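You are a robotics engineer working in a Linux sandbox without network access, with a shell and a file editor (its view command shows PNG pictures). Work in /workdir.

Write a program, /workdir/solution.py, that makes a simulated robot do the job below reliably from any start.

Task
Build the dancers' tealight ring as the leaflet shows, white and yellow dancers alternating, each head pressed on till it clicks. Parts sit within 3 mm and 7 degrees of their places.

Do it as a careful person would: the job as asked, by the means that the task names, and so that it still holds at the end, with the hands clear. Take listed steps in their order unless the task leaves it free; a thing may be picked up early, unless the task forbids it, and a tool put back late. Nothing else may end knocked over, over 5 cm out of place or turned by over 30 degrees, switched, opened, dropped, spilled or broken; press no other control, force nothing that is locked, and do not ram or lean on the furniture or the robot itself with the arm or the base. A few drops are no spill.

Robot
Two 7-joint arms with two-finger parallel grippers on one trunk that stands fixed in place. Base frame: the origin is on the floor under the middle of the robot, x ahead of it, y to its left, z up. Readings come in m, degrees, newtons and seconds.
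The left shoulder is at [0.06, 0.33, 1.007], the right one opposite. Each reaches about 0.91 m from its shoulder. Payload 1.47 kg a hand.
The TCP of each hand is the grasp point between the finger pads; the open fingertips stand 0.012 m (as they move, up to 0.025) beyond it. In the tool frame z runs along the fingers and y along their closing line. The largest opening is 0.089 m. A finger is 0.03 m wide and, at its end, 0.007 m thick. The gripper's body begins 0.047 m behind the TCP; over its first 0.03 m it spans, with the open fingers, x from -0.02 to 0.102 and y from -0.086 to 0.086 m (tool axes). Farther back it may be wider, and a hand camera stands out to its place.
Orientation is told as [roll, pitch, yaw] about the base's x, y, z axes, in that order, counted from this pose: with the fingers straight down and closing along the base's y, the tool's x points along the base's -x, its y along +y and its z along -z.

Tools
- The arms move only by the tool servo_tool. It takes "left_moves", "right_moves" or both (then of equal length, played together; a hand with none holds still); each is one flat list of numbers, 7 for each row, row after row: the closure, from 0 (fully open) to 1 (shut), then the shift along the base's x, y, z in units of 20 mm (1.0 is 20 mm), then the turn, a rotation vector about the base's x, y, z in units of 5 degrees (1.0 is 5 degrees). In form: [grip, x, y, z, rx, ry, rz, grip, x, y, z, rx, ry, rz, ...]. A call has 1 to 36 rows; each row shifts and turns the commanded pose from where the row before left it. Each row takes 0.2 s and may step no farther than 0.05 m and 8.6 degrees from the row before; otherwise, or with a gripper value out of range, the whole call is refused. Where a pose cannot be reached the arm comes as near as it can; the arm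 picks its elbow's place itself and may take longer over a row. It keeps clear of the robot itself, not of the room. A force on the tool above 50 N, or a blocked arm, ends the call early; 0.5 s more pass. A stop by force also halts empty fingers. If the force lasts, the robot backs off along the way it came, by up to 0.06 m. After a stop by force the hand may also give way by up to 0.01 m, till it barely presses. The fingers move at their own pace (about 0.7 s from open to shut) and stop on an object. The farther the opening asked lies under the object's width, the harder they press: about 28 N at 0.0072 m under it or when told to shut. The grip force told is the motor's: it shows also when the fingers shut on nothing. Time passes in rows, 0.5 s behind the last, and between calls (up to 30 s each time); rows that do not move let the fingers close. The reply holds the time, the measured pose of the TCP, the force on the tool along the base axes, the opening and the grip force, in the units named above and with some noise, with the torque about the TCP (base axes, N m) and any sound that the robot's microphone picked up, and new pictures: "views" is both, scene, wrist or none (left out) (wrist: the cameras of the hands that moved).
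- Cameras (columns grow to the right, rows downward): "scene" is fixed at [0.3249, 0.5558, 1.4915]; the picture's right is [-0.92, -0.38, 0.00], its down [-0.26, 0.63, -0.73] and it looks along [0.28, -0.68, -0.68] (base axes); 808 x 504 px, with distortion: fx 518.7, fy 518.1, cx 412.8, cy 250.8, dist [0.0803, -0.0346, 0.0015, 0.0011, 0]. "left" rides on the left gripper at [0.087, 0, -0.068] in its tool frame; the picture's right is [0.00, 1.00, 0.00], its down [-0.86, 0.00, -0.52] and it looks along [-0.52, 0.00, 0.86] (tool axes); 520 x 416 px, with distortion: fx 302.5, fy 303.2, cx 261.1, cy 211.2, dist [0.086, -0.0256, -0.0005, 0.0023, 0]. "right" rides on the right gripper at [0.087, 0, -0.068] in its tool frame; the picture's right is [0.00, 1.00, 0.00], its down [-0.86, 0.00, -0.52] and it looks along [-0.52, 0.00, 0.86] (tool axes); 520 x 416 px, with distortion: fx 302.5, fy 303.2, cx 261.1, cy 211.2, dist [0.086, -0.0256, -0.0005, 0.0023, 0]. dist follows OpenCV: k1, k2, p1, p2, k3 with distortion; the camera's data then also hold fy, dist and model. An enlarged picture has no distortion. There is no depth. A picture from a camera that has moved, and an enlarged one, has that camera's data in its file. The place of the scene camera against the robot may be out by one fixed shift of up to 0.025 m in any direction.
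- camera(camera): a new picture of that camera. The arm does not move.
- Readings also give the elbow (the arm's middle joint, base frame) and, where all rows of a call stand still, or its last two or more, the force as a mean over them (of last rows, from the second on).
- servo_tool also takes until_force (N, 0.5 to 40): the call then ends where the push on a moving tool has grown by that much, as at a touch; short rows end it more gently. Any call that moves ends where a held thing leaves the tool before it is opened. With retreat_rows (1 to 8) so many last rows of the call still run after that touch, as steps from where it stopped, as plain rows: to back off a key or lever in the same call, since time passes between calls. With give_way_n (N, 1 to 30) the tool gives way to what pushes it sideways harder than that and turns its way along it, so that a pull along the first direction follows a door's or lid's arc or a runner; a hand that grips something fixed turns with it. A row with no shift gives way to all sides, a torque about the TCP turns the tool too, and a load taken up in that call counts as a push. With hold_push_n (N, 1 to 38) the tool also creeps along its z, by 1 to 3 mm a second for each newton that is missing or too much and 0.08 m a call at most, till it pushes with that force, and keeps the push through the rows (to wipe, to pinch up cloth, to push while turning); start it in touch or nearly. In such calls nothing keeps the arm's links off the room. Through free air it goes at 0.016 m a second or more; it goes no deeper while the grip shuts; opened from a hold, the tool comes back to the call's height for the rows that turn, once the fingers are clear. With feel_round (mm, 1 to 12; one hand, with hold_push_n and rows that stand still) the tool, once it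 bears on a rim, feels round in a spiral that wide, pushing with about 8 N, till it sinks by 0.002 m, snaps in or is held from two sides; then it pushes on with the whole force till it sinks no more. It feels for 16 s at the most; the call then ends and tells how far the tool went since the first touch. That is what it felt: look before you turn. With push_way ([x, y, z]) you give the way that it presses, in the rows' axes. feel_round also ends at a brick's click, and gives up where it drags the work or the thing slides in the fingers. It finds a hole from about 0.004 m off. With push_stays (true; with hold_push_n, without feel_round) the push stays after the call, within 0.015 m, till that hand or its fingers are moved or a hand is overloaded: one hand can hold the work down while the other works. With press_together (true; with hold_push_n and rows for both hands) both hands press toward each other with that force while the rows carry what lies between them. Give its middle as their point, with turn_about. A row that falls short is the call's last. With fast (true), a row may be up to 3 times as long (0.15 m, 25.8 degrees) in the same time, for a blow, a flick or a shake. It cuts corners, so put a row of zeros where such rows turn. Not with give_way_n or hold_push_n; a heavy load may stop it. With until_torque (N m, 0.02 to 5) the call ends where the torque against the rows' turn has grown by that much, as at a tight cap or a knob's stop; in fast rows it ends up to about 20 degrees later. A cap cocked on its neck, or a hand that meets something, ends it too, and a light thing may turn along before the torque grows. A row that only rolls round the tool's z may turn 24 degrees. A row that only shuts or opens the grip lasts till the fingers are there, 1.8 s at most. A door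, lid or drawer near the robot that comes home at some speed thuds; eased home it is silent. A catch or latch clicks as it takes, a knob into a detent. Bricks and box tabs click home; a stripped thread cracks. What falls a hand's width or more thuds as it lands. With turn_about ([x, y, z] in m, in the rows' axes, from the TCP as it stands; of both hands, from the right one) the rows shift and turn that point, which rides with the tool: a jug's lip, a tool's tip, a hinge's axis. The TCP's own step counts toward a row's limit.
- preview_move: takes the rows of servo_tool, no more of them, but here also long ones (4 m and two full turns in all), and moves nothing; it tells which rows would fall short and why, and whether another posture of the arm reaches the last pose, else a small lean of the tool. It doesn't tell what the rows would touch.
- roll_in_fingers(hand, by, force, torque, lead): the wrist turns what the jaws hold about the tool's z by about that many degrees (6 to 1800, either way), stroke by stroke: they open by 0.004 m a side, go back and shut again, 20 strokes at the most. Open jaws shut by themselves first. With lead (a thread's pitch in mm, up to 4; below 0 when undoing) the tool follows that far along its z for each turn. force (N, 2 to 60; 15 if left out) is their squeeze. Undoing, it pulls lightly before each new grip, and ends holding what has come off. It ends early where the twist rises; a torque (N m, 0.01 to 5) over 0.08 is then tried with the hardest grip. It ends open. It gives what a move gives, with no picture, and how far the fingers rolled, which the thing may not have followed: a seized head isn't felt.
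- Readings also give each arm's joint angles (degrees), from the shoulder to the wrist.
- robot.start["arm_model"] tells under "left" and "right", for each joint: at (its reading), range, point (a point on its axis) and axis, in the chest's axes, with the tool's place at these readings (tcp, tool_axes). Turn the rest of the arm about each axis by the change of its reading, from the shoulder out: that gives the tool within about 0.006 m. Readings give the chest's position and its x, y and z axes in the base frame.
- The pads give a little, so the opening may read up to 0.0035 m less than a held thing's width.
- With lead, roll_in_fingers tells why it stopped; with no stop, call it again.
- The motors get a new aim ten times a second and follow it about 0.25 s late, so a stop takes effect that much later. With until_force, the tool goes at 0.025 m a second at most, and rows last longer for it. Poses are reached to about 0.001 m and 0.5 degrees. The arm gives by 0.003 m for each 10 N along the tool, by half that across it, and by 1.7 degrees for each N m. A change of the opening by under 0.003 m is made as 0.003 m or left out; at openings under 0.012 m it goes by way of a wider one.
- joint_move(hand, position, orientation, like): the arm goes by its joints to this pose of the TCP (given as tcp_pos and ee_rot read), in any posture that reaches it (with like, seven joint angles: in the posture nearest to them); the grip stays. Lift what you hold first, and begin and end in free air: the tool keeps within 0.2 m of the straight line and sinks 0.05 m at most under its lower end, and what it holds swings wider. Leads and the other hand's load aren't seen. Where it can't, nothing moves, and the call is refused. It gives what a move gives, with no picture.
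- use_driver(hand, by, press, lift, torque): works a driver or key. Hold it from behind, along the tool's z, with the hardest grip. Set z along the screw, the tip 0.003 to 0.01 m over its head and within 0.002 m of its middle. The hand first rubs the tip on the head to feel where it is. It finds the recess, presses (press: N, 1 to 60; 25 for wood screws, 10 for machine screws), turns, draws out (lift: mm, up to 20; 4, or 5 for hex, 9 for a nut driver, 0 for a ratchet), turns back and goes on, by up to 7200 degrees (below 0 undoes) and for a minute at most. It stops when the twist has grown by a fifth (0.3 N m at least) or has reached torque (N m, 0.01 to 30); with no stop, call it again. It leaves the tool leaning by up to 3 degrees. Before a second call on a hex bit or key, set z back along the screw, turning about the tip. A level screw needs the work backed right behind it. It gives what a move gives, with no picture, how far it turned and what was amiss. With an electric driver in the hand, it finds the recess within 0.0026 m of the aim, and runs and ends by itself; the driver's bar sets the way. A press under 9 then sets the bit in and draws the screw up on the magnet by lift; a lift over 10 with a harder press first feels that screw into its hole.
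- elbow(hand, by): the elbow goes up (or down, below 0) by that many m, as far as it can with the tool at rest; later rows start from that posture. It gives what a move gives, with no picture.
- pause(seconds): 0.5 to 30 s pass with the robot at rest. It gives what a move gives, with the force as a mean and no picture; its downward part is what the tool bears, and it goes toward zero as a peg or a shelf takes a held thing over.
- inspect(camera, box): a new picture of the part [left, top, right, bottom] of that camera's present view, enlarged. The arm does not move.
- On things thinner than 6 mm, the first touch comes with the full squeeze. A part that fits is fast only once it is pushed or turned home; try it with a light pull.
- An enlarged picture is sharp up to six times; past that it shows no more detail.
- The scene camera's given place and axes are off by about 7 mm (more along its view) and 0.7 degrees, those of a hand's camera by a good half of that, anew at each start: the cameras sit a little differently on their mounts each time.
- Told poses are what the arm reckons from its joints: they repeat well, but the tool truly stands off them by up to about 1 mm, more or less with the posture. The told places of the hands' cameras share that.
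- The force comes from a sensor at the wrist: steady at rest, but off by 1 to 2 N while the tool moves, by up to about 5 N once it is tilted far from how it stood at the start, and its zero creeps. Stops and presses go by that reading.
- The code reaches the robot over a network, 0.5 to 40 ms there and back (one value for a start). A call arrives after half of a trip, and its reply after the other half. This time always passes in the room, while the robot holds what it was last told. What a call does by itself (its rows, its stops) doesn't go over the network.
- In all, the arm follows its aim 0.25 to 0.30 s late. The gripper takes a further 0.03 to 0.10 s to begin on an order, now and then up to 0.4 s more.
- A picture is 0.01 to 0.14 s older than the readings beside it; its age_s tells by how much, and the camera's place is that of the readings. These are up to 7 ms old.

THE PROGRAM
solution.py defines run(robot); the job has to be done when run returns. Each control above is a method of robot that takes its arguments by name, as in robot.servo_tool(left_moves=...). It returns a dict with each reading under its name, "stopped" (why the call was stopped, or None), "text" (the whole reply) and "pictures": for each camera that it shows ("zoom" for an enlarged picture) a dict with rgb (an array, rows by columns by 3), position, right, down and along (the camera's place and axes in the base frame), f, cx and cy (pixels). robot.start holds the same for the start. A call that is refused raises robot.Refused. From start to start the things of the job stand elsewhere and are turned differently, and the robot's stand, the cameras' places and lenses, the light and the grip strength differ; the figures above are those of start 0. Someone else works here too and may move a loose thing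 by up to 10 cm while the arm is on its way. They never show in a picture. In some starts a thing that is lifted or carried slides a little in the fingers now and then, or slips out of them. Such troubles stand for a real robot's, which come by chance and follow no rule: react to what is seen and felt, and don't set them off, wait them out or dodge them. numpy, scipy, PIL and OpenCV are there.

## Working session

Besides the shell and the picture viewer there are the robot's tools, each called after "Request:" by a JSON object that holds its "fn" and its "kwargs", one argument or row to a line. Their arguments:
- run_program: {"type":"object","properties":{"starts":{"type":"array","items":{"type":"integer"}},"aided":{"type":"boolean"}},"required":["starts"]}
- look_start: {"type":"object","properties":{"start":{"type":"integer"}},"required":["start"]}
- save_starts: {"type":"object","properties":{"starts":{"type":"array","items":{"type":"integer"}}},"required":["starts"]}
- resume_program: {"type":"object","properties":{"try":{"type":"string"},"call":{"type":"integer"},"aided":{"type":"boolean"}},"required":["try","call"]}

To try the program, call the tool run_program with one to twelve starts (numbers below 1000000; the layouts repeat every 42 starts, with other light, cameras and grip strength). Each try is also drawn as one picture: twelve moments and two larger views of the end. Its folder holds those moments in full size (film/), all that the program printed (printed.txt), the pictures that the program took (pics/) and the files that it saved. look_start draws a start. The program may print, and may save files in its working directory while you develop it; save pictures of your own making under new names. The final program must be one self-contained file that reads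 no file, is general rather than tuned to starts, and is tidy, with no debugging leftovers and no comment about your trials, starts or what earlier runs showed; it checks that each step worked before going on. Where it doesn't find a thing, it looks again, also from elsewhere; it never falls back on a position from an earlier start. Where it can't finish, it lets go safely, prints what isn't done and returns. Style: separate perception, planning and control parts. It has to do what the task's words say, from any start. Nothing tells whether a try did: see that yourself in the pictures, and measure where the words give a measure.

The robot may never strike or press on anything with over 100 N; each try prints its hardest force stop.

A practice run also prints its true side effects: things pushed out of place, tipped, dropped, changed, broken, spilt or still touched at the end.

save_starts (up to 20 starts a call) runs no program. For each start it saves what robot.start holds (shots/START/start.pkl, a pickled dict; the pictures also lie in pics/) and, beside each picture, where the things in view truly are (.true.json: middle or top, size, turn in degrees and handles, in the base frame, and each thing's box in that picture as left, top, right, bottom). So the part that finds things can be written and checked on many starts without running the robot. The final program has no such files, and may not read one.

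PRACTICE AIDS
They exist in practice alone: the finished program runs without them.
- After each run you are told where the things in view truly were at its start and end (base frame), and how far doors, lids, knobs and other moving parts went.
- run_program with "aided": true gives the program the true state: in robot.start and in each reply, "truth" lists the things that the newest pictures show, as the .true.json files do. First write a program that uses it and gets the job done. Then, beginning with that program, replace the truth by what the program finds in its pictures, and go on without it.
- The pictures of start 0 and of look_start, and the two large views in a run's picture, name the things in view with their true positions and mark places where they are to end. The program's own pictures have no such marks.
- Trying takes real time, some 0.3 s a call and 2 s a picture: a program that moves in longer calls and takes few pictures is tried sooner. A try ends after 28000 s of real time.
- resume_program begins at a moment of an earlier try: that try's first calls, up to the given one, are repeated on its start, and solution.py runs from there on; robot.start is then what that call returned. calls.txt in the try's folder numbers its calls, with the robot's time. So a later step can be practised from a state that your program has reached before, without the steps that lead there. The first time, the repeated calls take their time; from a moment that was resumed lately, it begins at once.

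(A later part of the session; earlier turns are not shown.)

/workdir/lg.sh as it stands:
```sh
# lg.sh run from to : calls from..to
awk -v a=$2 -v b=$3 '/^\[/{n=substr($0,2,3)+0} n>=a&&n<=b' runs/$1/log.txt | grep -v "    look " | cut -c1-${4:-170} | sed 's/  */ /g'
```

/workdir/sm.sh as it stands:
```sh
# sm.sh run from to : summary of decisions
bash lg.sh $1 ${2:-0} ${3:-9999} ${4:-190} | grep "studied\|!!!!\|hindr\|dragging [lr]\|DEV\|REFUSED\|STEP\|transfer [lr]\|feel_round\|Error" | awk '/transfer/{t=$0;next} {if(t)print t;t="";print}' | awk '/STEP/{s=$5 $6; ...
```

```bash
cd /workdir; bash sm.sh 036_start151 616 1130 | cut -c1-200 | grep -v STEP | head -70; cat tail.py
```

```text
[616 858.4] !!!! TROUBLE there is no free way for the arm @ fill/put_aside/pick/travel/fly/route
[643 901.2] studied head [ 0.4833 -0.2898 0.7569] lean 90.0 yaw 89.4 sc 0.77 | err [ 1.3 0.2 -0.1] tilt 90 yaw -90.0 
[649 910.6] transfer left grip [-17. 0. 24.] pitch -30 open 0.039 [[ 0.469 -0.29 0.774] tilt 60 cam -1 c91] [[0.469 0.149 0.769] tilt 30 cam 60 c76] 
[653 922.2] !!!! TROUBLE there is no free way for the arm @ fill/put_aside/pick/travel/fly/route
[681 964.7] studied head [0.5583 0.0094 0.7897] lean 0.0 yaw 0.1 sc 0.00 | err [ 51.3 -9.6 -44.3] tilt 0 yaw 11.0 
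[686 974.2] studied head [ 0.4835 -0.29 0.7573] lean 90.0 yaw -88.4 sc 0.77 | err [1.5 0. 0.3] tilt 90 yaw -90.0 
[691 981.1] transfer left grip [-17. 0. 24.] pitch -30 open 0.039 [[ 0.469 -0.29 0.775] tilt 60 cam 2 c114] [[0.451 0.129 0.769] tilt 30 cam -150 c79] 
[694 991.1] !!!! TROUBLE there is no free way for the arm @ fill/put_aside/pick/travel/fly/route
[723 1034.3] studied head [0.5521 0.0093 0.7872] lean 0.1 yaw -0.5 sc 0.14 | err [ 45.1 -9.7 -46.8] tilt 0 yaw 11.0 
[728 1041.5] studied head [ 0.4837 -0.2897 0.7566] lean 90.0 yaw -6.3 sc 0.77 | err [ 1.7 0.3 -0.4] tilt 90 yaw -90.0 
[734 1050.1] transfer left grip [21. 0. 21.] pitch 45 open 0.039 [[ 0.472 -0.289 0.777] tilt 45 cam 177 c92] [[ 0.544 -0.265 0.776] tilt 45 cam -90 c103] 
[738 1061.6] !!!! TROUBLE there is no free way for the arm @ fill/put_aside/pick/travel/fly/route
[765 1102.3] studied head [ 0.4834 -0.2896 0.7567] lean 90.0 yaw 89.0 sc 0.77 | err [ 1.4 0.4 -0.3] tilt 90 yaw -90.0 
[771 1111.1] transfer left grip [-17. 0. 26.] pitch -30 open 0.039 [[ 0.467 -0.289 0.774] tilt 60 cam -1 c56] [[ 0.399 -0.055 0.769] tilt 30 cam -150 c62] 
[775 1127.2] !!!! TROUBLE there is no free way for the arm @ fill/put_aside/pick/travel/fly/route
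[804 1173.2] studied head [0.4462 0.3442 0.7541] lean 90.0 yaw 0.8 sc 0.58 | err [-157.8 284.2 -79.9] tilt 0 yaw 36.0 
[814 1187.2] studied head [ 0.4835 -0.2898 0.7568] lean 90.0 yaw 88.5 sc 0.76 | err [ 1.5 0.2 -0.2] tilt 90 yaw -90.0 
[819 1195.5] transfer left grip [-17. 0. 26.] pitch -30 open 0.039 [[ 0.467 -0.289 0.774] tilt 60 cam -1 c173] [[0.481 0.147 0.769] tilt 30 cam 30 c71] 
[823 1209.1] !!!! TROUBLE there is no free way for the arm @ fill/put_aside/pick/travel/fly/route
[852 1254.9] studied head [ 0.4834 -0.2899 0.7564] lean 90.0 yaw -91.6 sc 0.83 | err [ 1.4 0.1 -0.6] tilt 90 yaw -90.0 
[859 1265.1] transfer left grip [21. 0. 21.] pitch 45 open 0.039 [[ 0.472 -0.29 0.777] tilt 45 cam 178 c124] [[0.442 0.124 0.768] tilt 45 cam 30 c96] 
[861 1277.9] !!!! TROUBLE there is no free way for the arm @ fill/put_aside/pick/travel/fly/route
[890 1324.8] studied head [0.5517 0.0089 0.7876] lean 0.1 yaw -0.9 sc 0.04 | err [ 44.7 -10.1 -46.4] tilt 0 yaw 11.0 
[894 1331.4] studied head [ 0.4833 -0.2896 0.7566] lean 90.0 yaw -61.6 sc 0.77 | err [ 1.3 0.4 -0.4] tilt 90 yaw -90.0 
[899 1338.0] transfer left grip [21. 0. 21.] pitch 45 open 0.039 [[ 0.472 -0.289 0.777] tilt 45 cam 179 c133] [[0.466 0.159 0.768] tilt 45 cam -90 c115] 
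[903 1351.0] !!!! TROUBLE there is no free way for the arm @ fill/put_aside/pick/travel/fly/route
[930 1394.5] studied head [ 0.4835 -0.2895 0.7565] lean 90.0 yaw -90.2 sc 0.81 | err [ 1.5 0.5 -0.5] tilt 90 yaw -90.0 
[935 1401.3] transfer left grip [21. 0. 21.] pitch 45 open 0.039 [[ 0.472 -0.289 0.777] tilt 45 cam 180 c146] [[0.563 0.076 0.845] tilt 45 cam -157 c82] 
[938 1407.5] !!!! TROUBLE there is no free way for the arm @ fill/pick/travel/fly/route
[965 1454.6] studied head [ 0.4837 -0.2897 0.7571] lean 90.0 yaw 87.8 sc 0.77 | err [1.7 0.3 0.1] tilt 90 yaw -90.0 
[970 1461.3] transfer left grip [-17. 0. 24.] pitch -30 open 0.039 [[ 0.47 -0.289 0.774] tilt 60 cam -2 c216] [[0.56 0.075 0.848] tilt 30 cam 23 c75] 
[974 1468.7] !!!! TROUBLE there is no free way for the arm @ fill/pick/travel/fly/route


# ---------------------------------------------------------------- development only
import pickle, time, sys, traceback, os
_LOG = open("log.txt", "w")
_REC = []
_ST = {"n": 0, "truth": {}, "job": None, "clock": 0, "t0": time.time()}
_NAMES = {'slotted disc': [DISC], 'dancer': [WHITE, YELLOW], 'brass holder': [HOLDER], 'battery tealight': [TEALIGHT], 'clear tube shade': [TUBE], 'bead head': [HEAD]}
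_SHAPES = {s.name: s for s in (DISC, LEAFLET, HOLDER, TEALIGHT, TUBE, HEAD, WHITE, YELLOW)}
np.set_printoptions(precision=4, suppress=True, linewidth=200)


def LOG(*a):
    print(f"[{_ST['n']:3d} {_ST['clock']:6.1f}]", *a, file=_LOG, flush=True)


def _pk(t):
    return None if t is None else (t.shape.name, t.pose.pos, t.pose.rot, t.score)


def _up(t):
    return None if t is None else Thing(_SHAPES[t[0]], Pose(t[1], t[2]), t[3])


def _err(t):
    if t is None:
        return "None"
    c = t.pose.to_world(UP * (0.0225 if t.shape is TEALIGHT else t.shape.height / 2))
    tr = [q for q in _ST["truth"].values() if t.shape in _NAMES.get(q["name"], [])] if _ST["truth"] else []
    s = f"{t.shape.name} {np.round(c, 4)} lean {t.lean:.1f} yaw {bearing(t.pose.rot[:, 0]):.1f} sc {t.score:.2f}"
    if tr:
        q = min(tr, key=lambda q: np.linalg.norm(c - q["centre"]))
        s += f" | err {np.round((c - q['centre']) * 1e3, 1)} tilt {q['tilt']} yaw {q['yaw']}"
    return s


def _state(job):
    sc = job.scene
    d = {"eyes": [(a.eye.mount.pos, a.eye.mount.rot, a.eye.table_tint, 0) for a in job.arms],
         "closure": [a.closure for a in job.arms],
         "held": [a.held and (_pk(a.held.part), a.held.width) for a in job.arms],
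         "job": {k: v for k, v in vars(job).items() if isinstance(v, (int, bool, float, str))},
         "lost": job.lost and job.lost.name,
         "clicked": [SEATS.index(s) for s in job.clicked],
         "unpressed": [SEATS.index(s) for s in job.unpressed]}
    if sc is not None:
        d.update(leaflet=_pk(sc.leaflet), disc=_pk(sc.disc), loose=[_pk(t) for t in sc.loose],
                 filled=[SEATS.index(s) for s in sc.filled])
    return d


def _restore(job, d, table):
    for a, (p, r, t, _), c, h in zip(job.arms, d["eyes"], d["closure"], d["held"]):
        a.eye.mount, a.eye.table_tint, a.closure = Pose(p, r), t, c
        a.held = h and Held(_up(h[0]), h[1])
    vars(job).update(d["job"])
    job.lost = d["lost"] and _SHAPES[d["lost"]]
    job.unpressed = [SEATS[k] for k in d["unpressed"]]
    job.clicked = {SEATS[k] for k in d.get("clicked", [])}
    sc = job.scene = Scene.__new__(Scene)
    sc.table = Table.__new__(Table)
    vars(sc.table).update(table)
    sc.table.inland = depths(sc.table.top)
    sc.leaflet, sc.disc, sc.loose = _up(d["leaflet"]), _up(d["disc"]), [_up(t) for t in d["loose"]]
    sc.filled = [SEATS[k] for k in d["filled"]]
    job.planner = Planner(sc, job.arms)


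class _Robot:
    def __init__(self, robot):
        self._r, self.start, self.Refused = robot, dict(robot.start), robot.Refused

    def __getattr__(self, name):
        def call(**kw):
            _ST["n"] += 1
            try:
                r = getattr(self._r, name)(**kw)
            except self.Refused as e:
                LOG("REFUSED", name, e, {k: v if isinstance(v, str) else np.round(v, 3) for k, v in kw.items()}, [np.round(a.angles) for a in _ST["job"].arms])
                raise
            _ST["clock"] = r.get("clock", _ST["clock"])
            if r.get("pictures") and r.get("truth"):
                tr = r["truth"]["things"] if isinstance(r["truth"], dict) else r["truth"]
                _ST["truth"] = dict(enumerate(tr))
            h = kw.get("hand") or kw.get("camera") or ("left" if "left_moves" in kw else "right")
            for line in r.get("text", "").splitlines():
                if ":" not in line and line.strip() and name not in ("camera", "inspect"):
                    LOG("!!!! TEXT", line[:200], [np.round(r.get(x + "_joint angles", [])) for x in ("left", "right")])
            if name not in ("camera", "inspect"):
                mv = kw.get(h + "_moves")
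                what = f"{len(mv)//7}r g{mv[0]:.2f} d{np.round(np.array(mv[1:4])*len(mv)/7*20,1)}" if mv else ""
                opt = {k: v for k, v in kw.items() if k in ("until_force", "hold_push_n", "feel_round", "give_way_n")}
                LOG("    .", name[:5], h[0], what, opt or "", "->", np.array(r[h + "_tcp_pos"]), "F", np.array(r[h + "_wrist_force"]),
                    "w", r[h + "_gripper_width"], (r.get("stopped") or "")[:70], r.get("heard") or "")
            return r
        return call


def _wrap(owner, name, show):
    f = getattr(owner, name) if not isinstance(owner, dict) else owner[name]

    def g(*a, **k):
        t = time.process_time()
        try:
            r = f(*a, **k)
        except Trouble as e:
            LOG(name, "TROUBLE", e)
            raise
        LOG(name, show(r, *a), f"({time.process_time() - t:.1f}s)")
        return r
    if isinstance(owner, dict):
        owner[name] = g
    else:
        setattr(owner, name, g)


def _ap(a):
    return f"[{np.round(a.tool.pos, 3)} tilt {angle_between(a.tool.axis, -UP):.0f} cam {bearing(a.tool.rot[:, 0]):.0f} c{a.cost:.0f}]"


def _tr(r, *a):
    return r and f"{r.arm.hand} grip {np.round(r.grip.tool.pos * 1e3)} pitch {np.degrees(np.arcsin(r.grip.tool.rot[2, 0])):.0f} open {r.opening:.3f} {_ap(r.pick)} {_ap(r.put)}"


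_wrap(Scene, "find_disc", lambda r, s, *a: _err(s.disc) + " ; " + _err(s.leaflet))
_wrap(Scene, "follow_disc", lambda r, s, *a: _err(s.disc))
_wrap(Scene, "list_loose", lambda r, s, *a: "".join("\n        " + _err(t).split(" |")[0] for t in s.loose))
_wrap(Scene, "sought_fallen", lambda r, *a: [_err(t).split(" |")[0] for t in r])
_wrap(Scene, "studied", lambda r, *a: _err(r))
_wrap(Scene, "seen_at_seat", lambda r, *a: _err(r))
_wrap(Scene, "confirmed", lambda r, s, p, *a: _err(Thing(p.shape, r)))
_wrap(Scene, "holds", lambda r, *a: r)
_wrap(globals(), "in_hand", lambda r, p, v, *a: _err(r) + f" change {np.round((r.pose.pos - p.pose.pos) @ v.tool.rot * 1e3, 1)}")
_wrap(globals(), "calibrate", lambda r, v, *a: f"{len(v)} views {_err(r)} mount {v[0].eye.mount.pos * 1e3} {turn_between(np.eye(3), v[0].eye.mount.rot)}")
_wrap(globals(), "with_hole_known", lambda r, h, v: f"{r and round(r.lean)} " + str([[(round(a), round(float(hole_darkness(w, h, e)), 2)) for w in v for a in [angle_between(h.pose.axis * (2 * e - 1), w.pose.pos - h.middle)] if a < 70] for e in (0, 1)]))
_wrap(Planner, "transfer", _tr)
_wrap(Planner, "shifting", _tr)
_wrap(Planner, "hindrances", lambda r, *a: [(o.shape.name, np.round(o.middle, 2), bool(s)) for o, s in r])
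_wrap(Planner, "dragging", lambda r, s, p, *a: r and f"{r[0].hand} {_ap(r[1])} by {np.round(r[2].middle - p.middle, 3)}")
_wrap(Planner, "disc_place", lambda r, *a: r)
_wrap(Planner, "two_lookouts", lambda r, *a: r[0].hand)
_wrap(Planner, "pressing", lambda r, *a: r[0].hand + _ap(r[1]))
_look = Arm.look


def _look2(self, *a, **k):
    v = _look(self, *a, **k)
    job = _ST["job"]
    _REC.append(dict(n=_ST["n"], hand=self.hand, tool=(v.tool.pos, v.tool.rot), opening=self.opening, tag=(lambda f: f.f_back.f_code.co_name if f.f_code.co_name == "looks" else f.f_code.co_name)(sys._getframe(1)),
                     state=_state(job), truth=list(_ST["truth"].values())))
    LOG("    look", _REC[-1]["tag"])
    return v


Arm.look = _look2
_step = Job.step
_STATES = {}


def _step2(self):
    if self.acquainted:
        _STATES[_ST["n"]] = _state(self)
        LOG("==== STEP filled", len(self.scene.filled), "real", round(time.time() - _ST["t0"]))
        if STOP_AT is not None and len(self.scene.filled) >= STOP_AT and not self.unpressed:
            return False
    try:
        return _step(self)
    except Trouble as e:
        LOG("!!!! TROUBLE", e, "@", "/".join(f.name for f in traceback.extract_tb(e.__traceback__)[2:] if f.name != "g"))
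        if self.setbacks >= MAX_SETBACKS:
            raise SystemExit
        raise


Job.step = _step2
_insert = Job.insert
_DICE = {}
_print = print


def print(*a, **k):
    if "file" in k or not str(a[0]).startswith("Setback"):
        _print(*a, **k)


def _insert2(self, arm, seat, approach):
    k = SEATS.index(seat)
    if "rng" not in _DICE:
        _DICE["rng"] = np.random.default_rng(int(abs(self.arms[0].robot.start["left_tcp_pos"][0]) * 1e4) + SEED)
        _DICE["todo"] = {int(_DICE["rng"].choice(g)) for g in DROPS}
    if k in _DICE["todo"]:
        _DICE["todo"].discard(k)
        rng = _DICE["rng"]
        self.travel(arm, Stand(arm.pose, arm.angles))
        f = float(np.clip(rng.uniform(-0.45, 1.08), 0, 1))
        angles = arm.angles + f * (approach.hover.angles - arm.angles)
        pose = arm.kinematics.chain(angles)[0].shifted(UP * 0.01)
        pose = Pose(pose.pos, turn(heading(rng.uniform(0, 360)), rng.uniform(0, TILT)) @ pose.rot)
        arm.swing(Stand(pose, angles))
        LOG("DEV DROP", seat.shape.name, "at", round(f, 2), arm.load().middle)
        arm.open_to(arm.opening + 0.012)
        raise Trouble(f"DEV dropped {seat.shape.name}", seat.shape)
    return _insert(self, arm, seat, approach)


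Job.insert = _insert2


def run(robot):
    rb = _Robot(robot)
    old = None
    if RESUME:
        old = pickle.load(open(f"/workdir/runs/{RESUME[0]}/rec.pkl", "rb"))
        for k in ("arm_model", "pictures"):
            rb.start[k] = old["start"][k]
        _ST["n"] = RESUME[1]
    job = _ST["job"] = Job(rb)
    if old:
        _restore(job, old["states"][RESUME[1]], old["table"])
        for a in job.arms:
            a.note(old["start"])
            a.lens = a.view(old["start"]["pictures"][a.hand])
            a.note(rb.start)
        job.setbacks = job.failures = 0
    try:
        job.work()
    except SystemExit:
        pass
    except BaseException:
        LOG(traceback.format_exc())
        print(traceback.format_exc()[-200:])
    finally:
        LOG("END real", round(time.time() - _ST["t0"]))
        print("filled", job.scene and len(job.scene.filled), "calls", _ST["n"], "clock", _ST["clock"], "real", round(time.time() - _ST["t0"]))
        pickle.dump(dict(looks=_REC, states=_STATES, table=job.scene and vars(job.scene.table),
                         start=old["start"] if old else {k: v for k, v in rb.start.items() if k != "pictures"} | {"pictures": {h: rb.start["pictures"][h] for h in ("left", "right")}}), open("rec.pkl", "wb"))
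```

```bash
cd /workdir; sed -n 278,372p src/f_plan.py; cat dv.py | head -80
```

```text
    """Whether a hand points down, by 22 degrees at least, with neither finger far above the other."""
    return tool.rot[2, 2] < -0.375 and abs(tool.rot[2, 1]) < 0.72


def best_approach(airway, space, parts, grip, gap):
    """The easiest way to have the hand, with this grip, at one of the part's rated poses."""
    kinematics, rated = airway.kinematics, []
    for part, extra in parts:
        tool = part @ grip.tool
        if not is_handy(tool) or kinematics.reach_left(tool) < kinematics.SPARE_REACH:
            continue
        tilt, reach = angle_between(tool.axis, -UP), kinematics.reach_left(tool)
        room, cant = space.room(tool, grip.width + 2 * gap), abs(tool.rot[2, 1])
        for distance in (0.012, 0.025, 0.04) if cant > 0.1 and room >= 0 else ():
            room = min(room, space.room(tool.shifted(way_out(tool) * distance), grip.width + 2 * gap))
        if room >= 0 and space.room(tool, grip.width) >= 0:
            roll = abs(wrap(bearing(tool.pos - kinematics.shoulder) - bearing(tool.rot[:, 0])))
            cost = (extra + 0.6 * tilt + 15 * (Space.AMPLE - room) + max(0, 0.03 - reach) / MM
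                    + 0.03 * roll + 0.5 * max(0, roll - 140) + 40 * cant + 200 * max(0, cant - 0.4))
            cost += 20 * max(0, -tool.pos[1] * np.sign(kinematics.shoulder[1]))
            rated.append((cost, len(rated), part, tool))
    for cost, _, part, tool in sorted(rated)[:12]:
        angles = kinematics.solve(tool)
        if angles is None or not space.clears_links(kinematics.links(angles)):
            continue
        hover = airway.hover(tool)
        if hover and np.abs(hover.angles - angles).max() < 45:
            return Approach(part, tool, hover, cost)
    return None


def elbow_room(shape):
    """How far from the disc's middle a loose part must lie for the hand to get at it."""
    return DISC.width / 2 + shape.width / 2 + 16 * MM


def crowds(part, centres, margin=16 * MM):
    """Whether a loose part is too near a disc at any of these places; racked dancers never are."""
    gaps = np.linalg.norm((part.cloud[:, None] - np.array(centres))[..., :2], axis=-1)
    margin *= 3 if isinstance(part.shape, Dancer) else 1
    return bool(gaps.min() < DISC.width / 2 + margin) and not is_racked(part)


class Planner:
    """Chooses arms, viewpoints, grips and places for the scene as it is known."""

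    GAPS, RELEASE = (10 * MM, 5 * MM, 3 * MM), 5 * MM

    def __init__(self, scene, arms):
        self.scene, self.arms = scene, arms
        self.sky = Space(scene.table, [scene.leaflet] if scene.leaflet else [], CLUTTER)
        self.dice, self.restlessness = np.random.default_rng(0), 0

    def whim(self):
        """A chance cost, raised after failures so that other ways get tried."""
        return self.restlessness * self.dice.random()

    def space(self, *but):
        return Space(self.scene.table, self.scene.things(*but))

    def airway(self, arm, opening=WIDEST, load=None):
        other = next(other for other in self.arms if other is not arm)
        resting = np.vstack([other.kinematics.links(other.home.angles),
                             other.home.pose.to_world([np.zeros(3), CAMERA.pos])])
        return Airway(arm, self.sky, resting, opening, load)

    def present_airway(self, arm):
        return self.airway(arm, arm.opening, arm.held and arm.held.part)

    def arms_for(self, point):
        return sorted(self.arms, key=lambda arm: apart(arm.kinematics.shoulder, point))

    def all_round(self, arm, point, distances=(0.22, 0.28, 0.34)):
        """Stands that show a point with the hand turned every way, from near and far."""
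        airway, stands = self.present_airway(arm), []
        outward = bearing(point - arm.kinematics.shoulder)
        for k, roll in enumerate((-150, -90, -30, 30, 90, 150)):
            pitches = ((0, 15, 30, 45, 60), (45, 30, 60, 15, 0))[k % 2]
            choices = (airway.aimed(point, [turn(heading(outward - 90), lean) @ level_tool(outward + roll, pitch)
                                            for pitch in pitches], distance)
                       for lean in (0, 20, 35) for distance in distances[::(1, -1, 1)[k % 3]])
            stands.append(next((stand for stand in choices if stand), None))
        return [stand for stand in stands if stand]

    def lookouts(self, arm, thing, sides, distance, slant, clear=True):
        """The stands, by side, that show a thing; if clear, with nothing in front of its middle."""
        airway, space, stands = self.present_airway(arm), self.space(thing), {}
        for side in sides:
            way = np.sin(np.radians(slant)) * heading(side) + np.cos(np.radians(slant)) * UP
            if not clear or space.clears(thing.middle + way * np.arange(0.02, distance, 4 * MM)[:, None]):
                stands[side] = airway.viewpoint(thing.middle, way, distance)
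        return {side: stand for side, stand in stands.items() if stand}

    def two_lookouts(self, thing, distances=(0.23, 0.30)):
        """An arm and two stands that show a thing from sides about square to each other."""
from dev import *
import time
exec(''.join(open(f).read() for f in sorted(glob.glob('/workdir/src/[a-z]_*.py'))))
def view_of(f,eye,opening=WIDEST):
    p=pic(f);told=Pose(p['position'],Rotation.from_matrix(np.array([p['right'],p['down'],p['along']]).T).as_matrix())
    return View(p,eye,told@CAMERA.inverse(),opening)
def overlay(v,things,scale=2,colour=(0,255,0)):
    im=draw(v,[],scale=scale)
    for t in things:
        P=t.pose.to_world(t.shape.edges(t.pose.to_local(v.pose.pos))[0]);P=P[v.pose.to_local(P)[:,2]>.02];draw(v,P,colour,scale,im)
    return im
SH={'slotted disc':DISC,'dancer':WHITE,'brass holder':HOLDER,'battery tealight':TEALIGHT,'clear tube shade':TUBE,'bead head':HEAD}
def true_thing(t):
    s=SH[t['name']];R=turn(UP,t['yaw']+(30 if s is DISC else 0));c=np.array(t['centre'])
    return Thing(s,Pose(at_height(c,t['foot_top_z'][0] if t['tilt']<45 else c[2]-.0095),R))
_SHAPES = {s.name: s for s in (DISC, LEAFLET, HOLDER, TEALIGHT, TUBE, HEAD, WHITE, YELLOW)}
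def up(t): return None if t is None else Thing(_SHAPES[t[0]], Pose(t[1], t[2]), t[3])
class Run:
    def __init__(s,name):
        s.dir='/workdir/runs/'+name;s.d=pickle.load(open(s.dir+'/rec.pkl','rb'));s.looks={l['n']:l for l in s.d['looks']}
        s.files=sorted((f for f in glob.glob(s.dir+'/pics/*.png') if not os.path.basename(f).startswith('000_')),key=lambda f:int(os.path.basename(f).split('_')[0]));s.files=s.files[len(s.files)-len(s.looks):]
    def eye(s,hand,n=None):
        st=s.looks[n or max(s.looks)]['state'];p,r,t,b=st['eyes'][hand=='right'];e=Eye();e.mount=Pose(p,r);e.table_tint=t;return e
    def view(s,n,eye=None):
        l=s.looks[n];f=[s.files[sorted(s.looks).index(n)]]
        return View(pic(f[0]),eye or s.eye(l['hand']),Pose(*l['tool']),l['opening'])
    def tagged(s,tag,hand=None): return [n for n,l in s.looks.items() if l['tag']==tag and hand in(None,l['hand'])]
    def scene(s,n):
        d=s.looks[n]['state'];sc=Scene.__new__(Scene);sc.table=Table.__new__(Table);vars(sc.table).update(s.d['table']);sc.table.inland=depths(sc.table.top)
        sc.leaflet,sc.disc,sc.loose=up(d['leaflet']),up(d['disc']),[up(t) for t in d['loose']];sc.filled=[SEATS[k] for k in d['filled']];return sc
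    def load(s,n):
        l=s.looks[n];h=l['state']['held'][l['hand']=='right'];t=up(h[0]);return Thing(t.shape,Pose(*l['tool'])@t.pose)
    def truth(s,n,name=None): return [t for t in s.looks[n]['truth'] if name in(None,t['name'])]
class FakeRobot:
    def __init__(s,start): s.start=start
def job_at(R,n,state=None):
    """A job in the state of look n, arms at home."""
    st=dict(R.d['start']);job=Job(FakeRobot(st));job.scene=R.scene(n)
    for a in job.arms: a.eye=R.eye(a.hand);a.angles=a.home.angles;a.pose=a.home.pose
    job.planner=Planner(job.scene,job.arms);return job
def ap(a): return f"[{np.round(a.tool.pos, 3)} tilt {angle_between(a.tool.axis, -UP):.0f} cam {bearing(a.tool.rot[:, 0]):.0f} c{a.cost:.0f} lean {angle_between(a.part.axis,UP):.0f} z {a.part.pos[2]:.4f}]"
def trs(r): return r and f"{r.arm.hand} grip {np.round(r.grip.tool.pos * 1e3)} w{r.grip.width*1e3:.0f} pitch {np.degrees(np.arcsin(r.grip.tool.rot[2, 0])):.0f} open {r.opening:.3f} {ap(r.pick)} {ap(r.put)}"
```

```bash
cd /workdir; bash sm.sh 036_start145 655 1040 | cut -c1-200 | grep -v STEP | head -70
```

```text
[661 939.2] DEV DROP head at 0.96 [0.6285 0.0587 0.8832]
[662 940.4] !!!! TROUBLE DEV dropped head @ fill/_insert2
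[690 989.0] studied head [ 0.5858 -0.2686 0.7691] lean 0.1 yaw 2.1 sc 0.11 | err [-0.2 1.4 12.1] tilt 0 yaw -90.0 
[694 998.4] studied head [0.658 0.0405 0.7676] lean 90.0 yaw 16.4 sc 0.73 | err [-1. 0.5 0.6] tilt 91 yaw 18.0 
[698 1005.0] studied head [ 0.5858 -0.2693 0.7568] lean 0.0 yaw -0.7 sc 0.78 | err [-0.2 0.7 -0.2] tilt 0 yaw -90.0 
[698 1005.0] transfer right grip [ 5. 0. 28.] pitch 0 open 0.039 [[ 0.582 -0.266 0.775] tilt 0 cam -46 c2] [[0.626 0.068 0.852] tilt 0 cam -12 c12] 
[716 1029.2] !!!! TROUBLE the head does not go in @ fill/_insert2/insert
[732 1050.1] studied head [ 0.5181 -0.1266 0.7486] lean 0.0 yaw -0.0 sc 0.86 | err [-0.9 0.4 -0.4] tilt 0 yaw -44.0 
[732 1050.1] transfer left grip [ 0. 0. 28.] pitch 0 open 0.039 [[ 0.518 -0.127 0.767] tilt 0 cam 15 c8] [[0.63 0.067 0.852] tilt 0 cam 93 c11] 
[751 1093.1] . servo l 2r g1.00 d[0. 0. 0.] {'hold_push_n': 6, 'feel_round': 4} -> [0.6312 0.0673 0.8583] F [0.4 0.3 4. ] w 0.0184 
[751 1093.1] !!!! TROUBLE the head does not go in @ fill/_insert2/insert
[761 1122.7] . servo l 2r g1.00 d[0. 0. 0.] {'hold_push_n': 6, 'feel_round': 4} -> [0.6318 0.0673 0.8558] F [-0.1 0.6 3.7] w 0.0184 
[767 1129.2] !!!! TROUBLE the head does not sit in its place @ carry_on/_insert2/insert/check_seat
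[800 1210.2] studied yellow dancer [0.6278 0.0739 0.7914] lean 5.5 yaw -24.6 sc 0.76 | err [-0.2 0.9 -0.6] tilt 6 yaw -25.0 
[804 1216.2] studied yellow dancer [0.6275 0.0726 0.7956] lean 1.9 yaw 158.3 sc 0.42 | err [-0.5 -0.4 3.6] tilt 6 yaw -25.0 
[808 1225.3] studied yellow dancer [0.6278 0.0739 0.7922] lean 5.4 yaw -24.9 sc 0.63 | err [-0.2 0.9 0.2] tilt 6 yaw -25.0 
[808 1225.3] transfer left grip [ 0. -21. 68.] pitch 30 open 0.072 [[0.638 0.095 0.814] tilt 35 cam -115 c37] [[0.586 0.409 0.808] tilt 30 cam 30 c27] 
[835 1263.8] studied yellow dancer [0.6034 0.4201 0.7836] lean 0.1 yaw -59.5 sc 0.76 | err [-0.6 0.1 0.6] tilt 0 yaw 120.0 
[835 1263.8] transfer left grip [ 0. 0. 82.] pitch 0 open 0.028 [[0.603 0.42 0.822] tilt 0 cam -60 c28] [[0.604 0.42 0.822] tilt 0 cam 90 c16] 
[858 1294.6] studied yellow dancer [0.6038 0.42 0.7833] lean 0.1 yaw -90.1 sc 0.74 | err [-1.2 -0. 0.3] tilt 0 yaw -90.0 
[858 1294.6] transfer left grip [ 0. 0. 82.] pitch 0 open 0.028 [[0.604 0.42 0.822] tilt 0 cam 90 c50] [[0.604 0.42 0.822] tilt 0 cam -90 c11] 
[881 1328.3] studied yellow dancer [0.6031 0.4198 0.7836] lean 0.0 yaw 90.0 sc 0.76 | err [-0.9 0.8 0.6] tilt 0 yaw 90.0 
[881 1328.3] transfer left grip [ 0. 0. 82.] pitch 0 open 0.028 [[0.603 0.42 0.822] tilt 0 cam 90 c108] [[0.604 0.42 0.822] tilt 0 cam 120 c12] 
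[904 1365.1] studied yellow dancer [0.6034 0.4202 0.7837] lean 0.2 yaw 120.4 sc 0.76 | err [-0.6 1.2 0.7] tilt 0 yaw 120.0 
[904 1365.1] transfer left grip [ 0. 0. 82.] pitch 0 open 0.028 [[0.603 0.42 0.822] tilt 0 cam 120 c116] [[0.604 0.42 0.822] tilt 0 cam 120 c16] 
[926 1394.8] studied yellow dancer [0.6041 0.421 0.7838] lean 0.1 yaw 120.1 sc 0.77 | err [-0.9 -0. 0.8] tilt 0 yaw 120.0 
[926 1394.8] transfer left grip [ 0. 0. 82.] pitch 0 open 0.028 [[0.604 0.421 0.822] tilt 0 cam -60 c130] [[0.604 0.42 0.822] tilt 0 cam -0 c14] 
[949 1423.9] studied yellow dancer [0.6036 0.4207 0.7834] lean 0.2 yaw 0.6 sc 0.77 | err [-0.4 0.7 0.4] tilt 0 yaw -180.0 
[949 1423.9] transfer left grip [ 0. 0. 82.] pitch 0 open 0.028 [[0.604 0.421 0.822] tilt 0 cam 1 c82] [[0.604 0.42 0.822] tilt 0 cam -90 c15] 
[972 1454.3] studied yellow dancer [0.6048 0.42 0.7832] lean 0.1 yaw 90.2 sc 0.78 | err [-0.2 1. 0.2] tilt 0 yaw 90.0 
[972 1454.3] transfer left grip [ 0. 0. 82.] pitch 0 open 0.028 [[0.605 0.42 0.821] tilt 0 cam -90 c67] [[0.544 0.428 0.822] tilt 0 cam 120 c12] 
[995 1491.6] studied yellow dancer [0.5432 0.429 0.7839] lean 0.2 yaw 120.1 sc 0.76 | err [-0.8 -0. 0.9] tilt 0 yaw -60.0 
```

```bash
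cd /workdir; ls runs/036_start145 runs/036_start145/film | head -40; bash lg.sh 036_start145 690 835 220 | grep -v "seen_at_seat\|holds True\|joint" | head -130
```

```text
runs/036_start145:
calls.txt
film
film.png
log.txt
pics
printed.txt
rec.pkl
solution.py

runs/036_start145/film:
00_0s.png
01_53s.png
02_102s.png
03_165s.png
04_235s.png
05_379s.png
06_521s.png
07_758s.png
08_886s.png
09_1093s.png
10_1279s.png
11_1556s.png
[690 989.0] studied head [ 0.5858 -0.2686 0.7691] lean 0.1 yaw 2.1 sc 0.11 | err [-0.2 1.4 12.1] tilt 0 yaw -90.0 (0.4s)
[690 989.0] ==== STEP filled 12 real 1179
[690 989.0] two_lookouts right (0.2s)
[694 998.4] studied head [0.658 0.0405 0.7676] lean 90.0 yaw 16.4 sc 0.73 | err [-1. 0.5 0.6] tilt 91 yaw 18.0 (1.3s)
[694 998.4] with_hole_known None [[], []] (0.0s)
[694 998.4] two_lookouts right (0.1s)
[698 1005.0] studied head [ 0.5858 -0.2693 0.7568] lean 0.0 yaw -0.7 sc 0.78 | err [-0.2 0.7 -0.2] tilt 0 yaw -90.0 (1.2s)
[698 1005.0] with_hole_known 0 [[], [(37, 0.02), (37, -0.02)]] (0.0s)
[698 1005.0] transfer right grip [ 5. 0. 28.] pitch 0 open 0.039 [[ 0.582 -0.266 0.775] tilt 0 cam -46 c2] [[0.626 0.068 0.852] tilt 0 cam -12 c12] (0.6s)
[699 1008.2] . servo r 2r g0.56 d[0. 0. 0.] -> [ 0.6253 -0.2693 0.8971] F [0.1 0.6 0.6] w 0.0397 
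[701 1010.0] confirmed head [ 0.5855 -0.2692 0.7568] lean 0.0 yaw -0.7 sc 0.00 | err [-0.5 0.8 -0.2] tilt 0 yaw -90.0 (0.1s)
[702 1011.6] . servo r 5r g0.56 d[ -0.5 0.1 -109.9] -> [ 0.5824 -0.2652 0.8011] F [0.4 0.5 0.7] w 0.0397 
[703 1011.6] confirmed head [ 0.5854 -0.269 0.7568] lean 0.0 yaw -0.7 sc 0.00 | err [-0.6 1. -0.2] tilt 0 yaw -90.0 (0.0s)
[704 1012.7] . servo r 2r g0.56 d[ -1. -0.5 -15.6] -> [ 0.5815 -0.2653 0.7928] F [-0.2 0.7 0.5] w 0.0397 
[705 1014.2] . servo r 2r g0.56 d[ 0.8 -0.3 -35. ] {'until_force': 8} -> [ 0.5818 -0.2653 0.7754] F [0.1 0.7 0.8] w 0.0397 
[706 1015.5] . servo r 2r g1.00 d[0. 0. 0.] -> [ 0.5819 -0.2653 0.7753] F [0.2 0.7 0.7] w 0.0189 
[707 1017.1] . servo r 5r g1.00 d[ 0. 0. 18.8] -> [ 0.5818 -0.2652 0.7911] F [0.2 1. 0.5] w 0.0189 
[708 1018.7] . servo r 5r g1.00 d[ 0. 0. 122.4] -> [ 0.5819 -0.2654 0.8891] F [0.4 0.5 0.7] w 0.0189 
[709 1018.7] in_hand head [ 0.5853 -0.2692 0.8709] lean 0.0 yaw 134.2 sc 0.87 | err [-0.7 0.8 -0.1] tilt 0 yaw -90.0 change [ 0. 0.2 -0.3] (0.1s)
[711 1021.6] in_hand head [0.6305 0.0668 0.8702] lean 0.2 yaw 167.5 sc 0.68 | err [-1.5 0.8 -0.8] tilt 0 yaw -57.0 change [ 0. -0.5 0.1] (0.1s)
[711 1021.6] follow_disc disc [0.6028 0.0124 0.749 ] lean 0.0 yaw 3.0 sc 0.55 | err [-0.2 0.4 0. ] tilt 0 yaw -87.0 (0.2s)
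[712 1022.8] . servo r 2r g1.00 d[ -0. 0.1 -19.4] -> [0.6258 0.0679 0.8791] F [0.1 0.5 0.5] w 0.0189 
[713 1022.8] in_hand head [0.6308 0.067 0.8609] lean 0.2 yaw 168.3 sc 0.66 | err [-1.2 0. -0.1] tilt 0 yaw -56.0 change [-0.1 0.2 -0.2] (0.1s)
[713 1022.8] follow_disc disc [0.6027 0.0121 0.749 ] lean 0.0 yaw 3.0 sc 0.57 | err [-0.3 0.1 0. ] tilt 0 yaw -87.0 (0.2s)
[714 1024.5] . servo r 2r g1.00 d[ -0.7 -0.7 -27.7] {'until_force': 8} -> [0.6249 0.0672 0.8655] F [0.1 0.8 0.7] w 0.0189 
[715 1027.7] . servo r 13r g1.00 d[0. 0. 0.] {'hold_push_n': 3} -> [0.6253 0.0675 0.8595] F [0.1 0.1 3.1] w 0.0189 
[716 1029.2] . servo r 5r g1.00 d[0. 0. 0.] {'hold_push_n': 10} -> [0.6261 0.0688 0.8592] F [0. 0.4 8.6] w 0.0189 
[716 1029.2] !!!! TROUBLE the head does not go in @ fill/_insert2/insert
[716 1029.2] ==== STEP filled 12 real 1238
[717 1030.4] . servo r 3r g1.00 d[ 0. 0. 44.2] -> [0.6245 0.0673 0.8808] F [0.5 0.7 0.5] w 0.0189 
[718 1031.5] . servo r 2r g1.00 d[ 3.2 3. 15.7] -> [0.6266 0.0689 0.8885] F [-0.2 0.4 0.5] w 0.0189 
[720 1033.7] find_disc disc [0.6022 0.013 0.749 ] lean 0.0 yaw 3.0 sc 0.54 | err [-0.8 1. 0. ] tilt 0 yaw -87.0 ; leaflet [ 0.7683 -0.0119 0.8699] lean 0.0 yaw 1.0 sc 0.87 (0.2s)
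[720 1033.7] ==== STEP filled 12 real 1246
[722 1035.7] in_hand head [ 0.5184 -0.1279 0.8705] lean 0.2 yaw -180.0 sc 0.83 | err [-0.6 0.1 -0.5] tilt 1 yaw -45.0 change [-0.1 0.1 -0.5] (0.1s)
[723 1037.6] . servo r 6r g1.00 d[ -0.5 -0. -138. ] -> [ 0.5131 -0.128 0.7729] F [0.2 0.7 0.5] w 0.0189 
[724 1038.6] . servo r 2r g1.00 d[ -0.2 0.2 -11.4] {'until_force': 3} -> [ 0.5126 -0.1272 0.7672] F [0.2 0.7 0.5] w 0.0189 
[725 1039.8] . servo r 2r g0.73 d[0. 0. 0.] -> [ 0.5125 -0.1272 0.7671] F [0.3 0.8 0.6] w 0.024 
[726 1040.9] . servo r 2r g0.66 d[0. 0. 0.] -> [ 0.5125 -0.1273 0.7672] F [0.3 0.7 0.6] w 0.0301 
[727 1041.9] . servo r 2r g0.66 d[ 0. 0. 40.] -> [ 0.5125 -0.128 0.7879] F [0.3 0.7 0.8] w 0.0301 
[727 1041.9] ==== STEP filled 12 real 1257
[727 1041.9] two_lookouts right (0.1s)
[728 1043.6] . servo r 5r g0.66 d[ 0. 0. 122.3] -> [ 0.5123 -0.1271 0.8859] F [0.3 0.6 0.5] w 0.0301 
[732 1050.1] studied head [ 0.5181 -0.1266 0.7486] lean 0.0 yaw -0.0 sc 0.86 | err [-0.9 0.4 -0.4] tilt 0 yaw -44.0 (1.2s)
[732 1050.1] with_hole_known 0 [[], [(37, -0.02), (37, -0.04)]] (0.0s)
[732 1050.1] transfer left grip [ 0. 0. 28.] pitch 0 open 0.039 [[ 0.518 -0.127 0.767] tilt 0 cam 15 c8] [[0.63 0.067 0.852] tilt 0 cam 93 c11] (0.5s)
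[733 1053.2] . servo l 2r g0.56 d[0. 0. 0.] -> [0.2704 0.4998 1.1304] F [-0.8 0.9 -1. ] w 0.0392 
[736 1058.5] confirmed head [ 0.5179 -0.1267 0.7486] lean 0.0 yaw -0.0 sc 0.00 | err [-1.1 0.3 -0.4] tilt 0 yaw -44.0 (0.0s)
[737 1061.0] . servo l 5r g0.56 d[ -0.4 -1.7 -120.1] -> [ 0.5181 -0.1278 0.7932] F [-0.9 0.6 -1.1] w 0.0392 
[738 1061.0] confirmed head [ 0.5174 -0.1272 0.7486] lean 0.0 yaw -0.0 sc 0.00 | err [-1.6 -0.2 -0.4] tilt 0 yaw -44.0 (0.0s)
[739 1062.0] . servo l 2r g0.56 d[ -1.3 1.2 -16.2] -> [ 0.517 -0.1277 0.7853] F [-0.7 0.3 -1. ] w 0.0392 
[740 1063.5] . servo l 2r g0.56 d[ 0.9 1. -36.4] {'until_force': 8} -> [ 0.5175 -0.1263 0.7671] F [-0.6 0.4 -1. ] w 0.0392 
[741 1064.7] . servo l 2r g1.00 d[0. 0. 0.] -> [ 0.5175 -0.1263 0.767 ] F [-0.5 0.5 -1.1] w 0.0189 
[742 1066.3] . servo l 5r g1.00 d[ 0. 0. 18.8] -> [ 0.5176 -0.1265 0.7823] F [-0.7 0.5 -1.3] w 0.0189 
[743 1068.0] . servo l 6r g1.00 d[ 0. 0. 127.9] -> [ 0.5175 -0.1263 0.889 ] F [-0.6 0.7 -1.3] w 0.0189 
[744 1068.0] in_hand head [ 0.5169 -0.1262 0.8727] lean 0.1 yaw -165.0 sc 0.88 | err [-1.1 -0.2 -1.3] tilt 3 yaw -43.0 change [-0.2 -0.3 -2.1] (0.1s)
[746 1070.3] in_hand head [0.6294 0.0674 0.8734] lean 0.1 yaw -87.4 sc 0.62 | err [-0.6 -0.6 -0.6] tilt 2 yaw 34.0 change [ 0.1 -0.4 -0.1] (0.1s)
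[746 1070.3] follow_disc disc [0.6023 0.0124 0.749 ] lean 0.0 yaw 2.9 sc 0.55 | err [-0.7 0.4 0. ] tilt 0 yaw -87.0 (0.2s)
[747 1071.5] . servo l 2r g1.00 d[ 1.5 -1.2 -25.7] -> [0.631 0.0664 0.8766] F [-0.8 0.5 -1.3] w 0.0189 
[748 1071.5] in_hand head [0.6305 0.0659 0.8605] lean 0.1 yaw -87.0 sc 0.66 | err [-0.5 -1.1 -0.5] tilt 2 yaw 35.0 change [ 0. 0.2 -0.1] (0.1s)
[748 1071.5] follow_disc disc [0.6025 0.0126 0.749 ] lean 0.0 yaw 3.0 sc 0.58 | err [-0.5 0.6 0. ] tilt 0 yaw -87.0 (0.2s)
[749 1073.2] . servo l 2r g1.00 d[ -0.5 2.2 -27. ] {'until_force': 8} -> [0.6306 0.0677 0.8631] F [-0.6 0.7 -1.1] w 0.0189 
[750 1076.4] . servo l 13r g1.00 d[0. 0. 0.] {'hold_push_n': 3} -> [0.6312 0.0675 0.8593] F [-0.7 1. 3.2] w 0.0189 
[751 1093.1] . servo l 2r g1.00 d[0. 0. 0.] {'hold_push_n': 6, 'feel_round': 4} -> [0.6312 0.0673 0.8583] F [0.4 0.3 4. ] w 0.0184 
[751 1093.1] !!!! TROUBLE the head does not go in @ fill/_insert2/insert
[751 1093.1] ==== STEP filled 12 real 1353
[752 1094.3] . servo l 3r g1.00 d[ 0. 0. 42.5] -> [0.6301 0.0681 0.8823] F [-0.7 0.2 -1.2] w 0.0184 
[754 1098.1] find_disc disc [0.6026 0.0126 0.749 ] lean 0.0 yaw 2.9 sc 0.57 | err [-0.4 0.6 0. ] tilt 0 yaw -87.0 ; leaflet [ 0.7683 -0.0119 0.8699] lean 0.0 yaw 1.0 sc 0.87 (0.2s)
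[754 1098.1] ==== STEP filled 12 real 1364
[756 1099.9] in_hand head [0.6305 0.0667 0.8716] lean 0.3 yaw 153.2 sc 0.82 | err [-1.5 0.7 -0.4] tilt 9 yaw -85.0 change [-0.1 0. -0.8] (0.1s)
[756 1099.9] follow_disc disc [0.6027 0.0125 0.749 ] lean 0.0 yaw 2.9 sc 0.61 | err [-0.3 0.5 0. ] tilt 0 yaw -87.0 (0.2s)
[757 1101.1] . servo l 2r g1.00 d[ 0.3 0.3 -22.2] -> [0.6308 0.0668 0.8759] F [-0.6 0.4 -1.5] w 0.0184 
[758 1101.1] in_hand head [0.6304 0.0673 0.8601] lean 0.2 yaw 152.6 sc 0.84 | err [-1.6 1.3 -0.9] tilt 8 yaw -85.0 change [0.1 0.3 0.5] (0.1s)
[758 1101.1] follow_disc disc [0.6029 0.0123 0.749 ] lean 0.0 yaw 2.9 sc 0.63 | err [-0.1 0.3 0. ] tilt 0 yaw -87.0 (0.2s)
[759 1102.7] . servo l 2r g1.00 d[ 0.5 -1.1 -26.2] {'until_force': 8} -> [0.631 0.0667 0.8628] F [-0.5 0.4 -1.6] w 0.0184 
[760 1105.9] . servo l 13r g1.00 d[0. 0. 0.] {'hold_push_n': 3} -> [0.6322 0.0659 0.8581] F [-1.1 0.8 2.6] w 0.0184 
[761 1122.7] . servo l 2r g1.00 d[0. 0. 0.] {'hold_push_n': 6, 'feel_round': 4} -> [0.6318 0.0673 0.8558] F [-0.1 0.6 3.7] w 0.0184 
[762 1124.2] . servo l 5r g1.00 d[0. 0. 0.] {'hold_push_n': 10} -> [0.6326 0.0675 0.8485] F [ 0.1 -0.2 6.8] w 0.0184 
[763 1126.2] . servo l 2r g0.67 d[0. 0. 0.] -> [0.6325 0.0674 0.8486] F [-0.9 0.4 -1.3] w 0.0296 
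[764 1127.2] . servo l 2r g0.67 d[ 0. 0. 40.] -> [0.6309 0.0687 0.8625] F [-0.6 0.3 -1.3] w 0.0296 
[765 1128.2] . servo l 2r g0.67 d[ 3.2 -2.6 12.2] -> [0.632 0.0668 0.869 ] F [-0.7 0.7 -1.4] w 0.0296 
[766 1129.2] . servo l 2r g0.67 d[ 0. 0. 33.5] -> [0.6319 0.0673 0.8855] F [-0.7 0.3 -1.4] w 0.0296 
[767 1129.2] holds False (0.1s)
[767 1129.2] !!!! TROUBLE the head does not sit in its place @ carry_on/_insert2/insert/check_seat
[767 1129.2] ==== STEP filled 12 real 1440
[769 1132.9] . servo l 2r g1.00 d[0. 0. 0.] -> [0.2697 0.5003 1.1304] F [-0.7 0.4 -1.3] w 0.0 
[775 1141.1] . servo l 2r g0.00 d[0. 0. 0.] -> [0.2705 0.5004 1.1303] F [-0.5 0.2 -1.3] w 0.0888 
[776 1142.3] . servo r 2r g1.00 d[0. 0. 0.] -> [ 0.4801 -0.3244 1.1296] F [0.2 0.5 0.8] w 0.0 
[786 1154.3] . servo r 2r g0.00 d[0. 0. 0.] -> [ 0.4806 -0.3249 1.1306] F [0.1 0.6 0.6] w 0.0888 
[786 1154.3] find_disc disc [0.6004 0.0148 0.749 ] lean 0.0 yaw 4.6 sc 0.49 | err [-0.6 0.8 0. ] tilt 0 yaw -85.0 ; leaflet [ 0.7683 -0.0119 0.8699] lean 0.0 yaw 1.0 sc 0.87 (13.9s)
[786 1154.3] two_lookouts left (0.0s)
[790 1173.8] follow_disc disc [0.6011 0.0152 0.749 ] lean 0.0 yaw 5.5 sc 0.67 | err [0.1 1.2 0. ] tilt 0 yaw -85.0 (0.3s)
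[790 1173.8] holds False (0.1s)
[790 1173.8] holds False (0.1s)
[790 1173.8] holds False (0.0s)
[796 1188.8] list_loose 
 head [0.431 0.0308 0.747 ] lean 0.2 yaw 0.0 sc 0.62
 head [0.6566 0.05 0.7654] lean 0.2 yaw 0.0 sc 0.54
 head [ 0.7109 -0.3553 0.7437] lean 0.1 yaw 0.0 sc 0.41
 head [0.5101 0.1431 0.7483] lean 0.3 yaw 0.0 sc 0.40
 head [ 0.5212 -0.354 0.7455] lean 0.2 yaw 0.0 sc 0.39
 head [0.6952 0.1572 0.748 ] lean 0.1 yaw 0.0 sc 0.37 (0.0s)
[796 1188.8] sought_fallen [] (0.0s)
[796 1188.8] sought_fallen ['yellow dancer [0.6278 0.0739 0.7913] lean 5.5 yaw -24.8 sc 0.49'] (5.3s)
[796 1188.8] two_lookouts left (0.0s)
[800 1210.2] studied yellow dancer [0.6278 0.0739 0.7914] lean 5.5 yaw -24.6 sc 0.76 | err [-0.2 0.9 -0.6] tilt 6 yaw -25.0 (1.0s)
[800 1210.2] ==== STEP filled 11 real 1556
[800 1210.2] two_lookouts left (0.1s)
[804 1216.2] studied yellow dancer [0.6275 0.0726 0.7956] lean 1.9 yaw 158.3 sc 0.42 | err [-0.5 -0.4 3.6] tilt 6 yaw -25.0 (2.3s)
[804 1216.2] two_lookouts left (0.1s)
[808 1225.3] studied yellow dancer [0.6278 0.0739 0.7922] lean 5.4 yaw -24.9 sc 0.63 | err [-0.2 0.9 0.2] tilt 6 yaw -25.0 (1.0s)
[808 1225.3] transfer None (0.0s)
[808 1225.3] transfer None (0.4s)
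[808 1225.3] transfer None (0.5s)
[808 1225.3] transfer None (0.2s)
[808 1225.3] transfer None (0.3s)
[808 1225.3] transfer None (0.4s)
[808 1225.3] transfer None (0.4s)
[808 1225.3] transfer None (0.0s)
[808 1225.3] transfer left grip [ 0. -21. 68.] pitch 30 open 0.072 [[0.638 0.095 0.814] tilt 35 cam -115 c37] [[0.586 0.409 0.808] tilt 30 cam 30 c27] (0.2s)
[809 1230.3] . servo l 2r g0.19 d[0. 0. 0.] -> [0.6402 0.0595 1.0019] F [-0.4 0.4 -1.4] w 0.0715 
[811 1232.3] confirmed yellow dancer [0.6269 0.0744 0.7922] lean 5.4 yaw -24.6 sc 0.00 | err [-1.1 1.4 0.2] tilt 6 yaw -25.0 (0.0s)
[812 1233.8] . servo l 4r g0.19 d[ -0.6 0.2 -75. ] -> [0.6375 0.096 0.8706] F [-0.3 0.4 -1.2] w 0.0715 
[813 1233.8] confirmed yellow dancer [0.6277 0.074 0.7922] lean 5.4 yaw -24.6 sc 0.00 | err [-0.3 1. 0.2] tilt 6 yaw -25.0 (0.0s)
[814 1234.8] . servo l 2r g0.19 d[ -0.2 -1.6 -15.9] -> [0.6367 0.0954 0.8626] F [-0.5 0.3 -1.2] w 0.0715 
[815 1237.6] . servo l 3r g0.19 d[ 1. -0.3 -72.5] {'until_force': 8} -> [0.6379 0.0952 0.8144] F [-0.2 0.4 -1.1] w 0.0715 
[816 1239.2] . servo l 2r g1.00 d[0. 0. 0.] -> [0.6374 0.0947 0.8145] F [-0.5 0.4 -1.3] w 0.052 
[817 1240.8] . servo l 5r g1.00 d[ 0. 0. 18.8] -> [0.6377 0.0949 0.8294] F [-0.5 0.2 -1.7] w 0.052 
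[818 1242.4] . servo l 5r g1.00 d[ 0. 0. 122.] -> [0.6378 0.0955 0.9275] F [-0.4 0.2 -1.5] w 0.052 
[819 1242.4] in_hand yellow dancer [0.6278 0.0746 0.9047] lean 5.3 yaw 155.2 sc 0.54 | err [-0.2 0.6 -0.3] tilt 5 yaw -25.0 change [-0.1 0.3 0.5] (0.1s)
[824 1249.6] in_hand yellow dancer [0.6033 0.4194 0.9039] lean 0.5 yaw -60.1 sc 0.63 | err [-0.7 0.4 -0.1] tilt 1 yaw 120.0 change [-0.1 -0.8 0.1] (0.1s)
```

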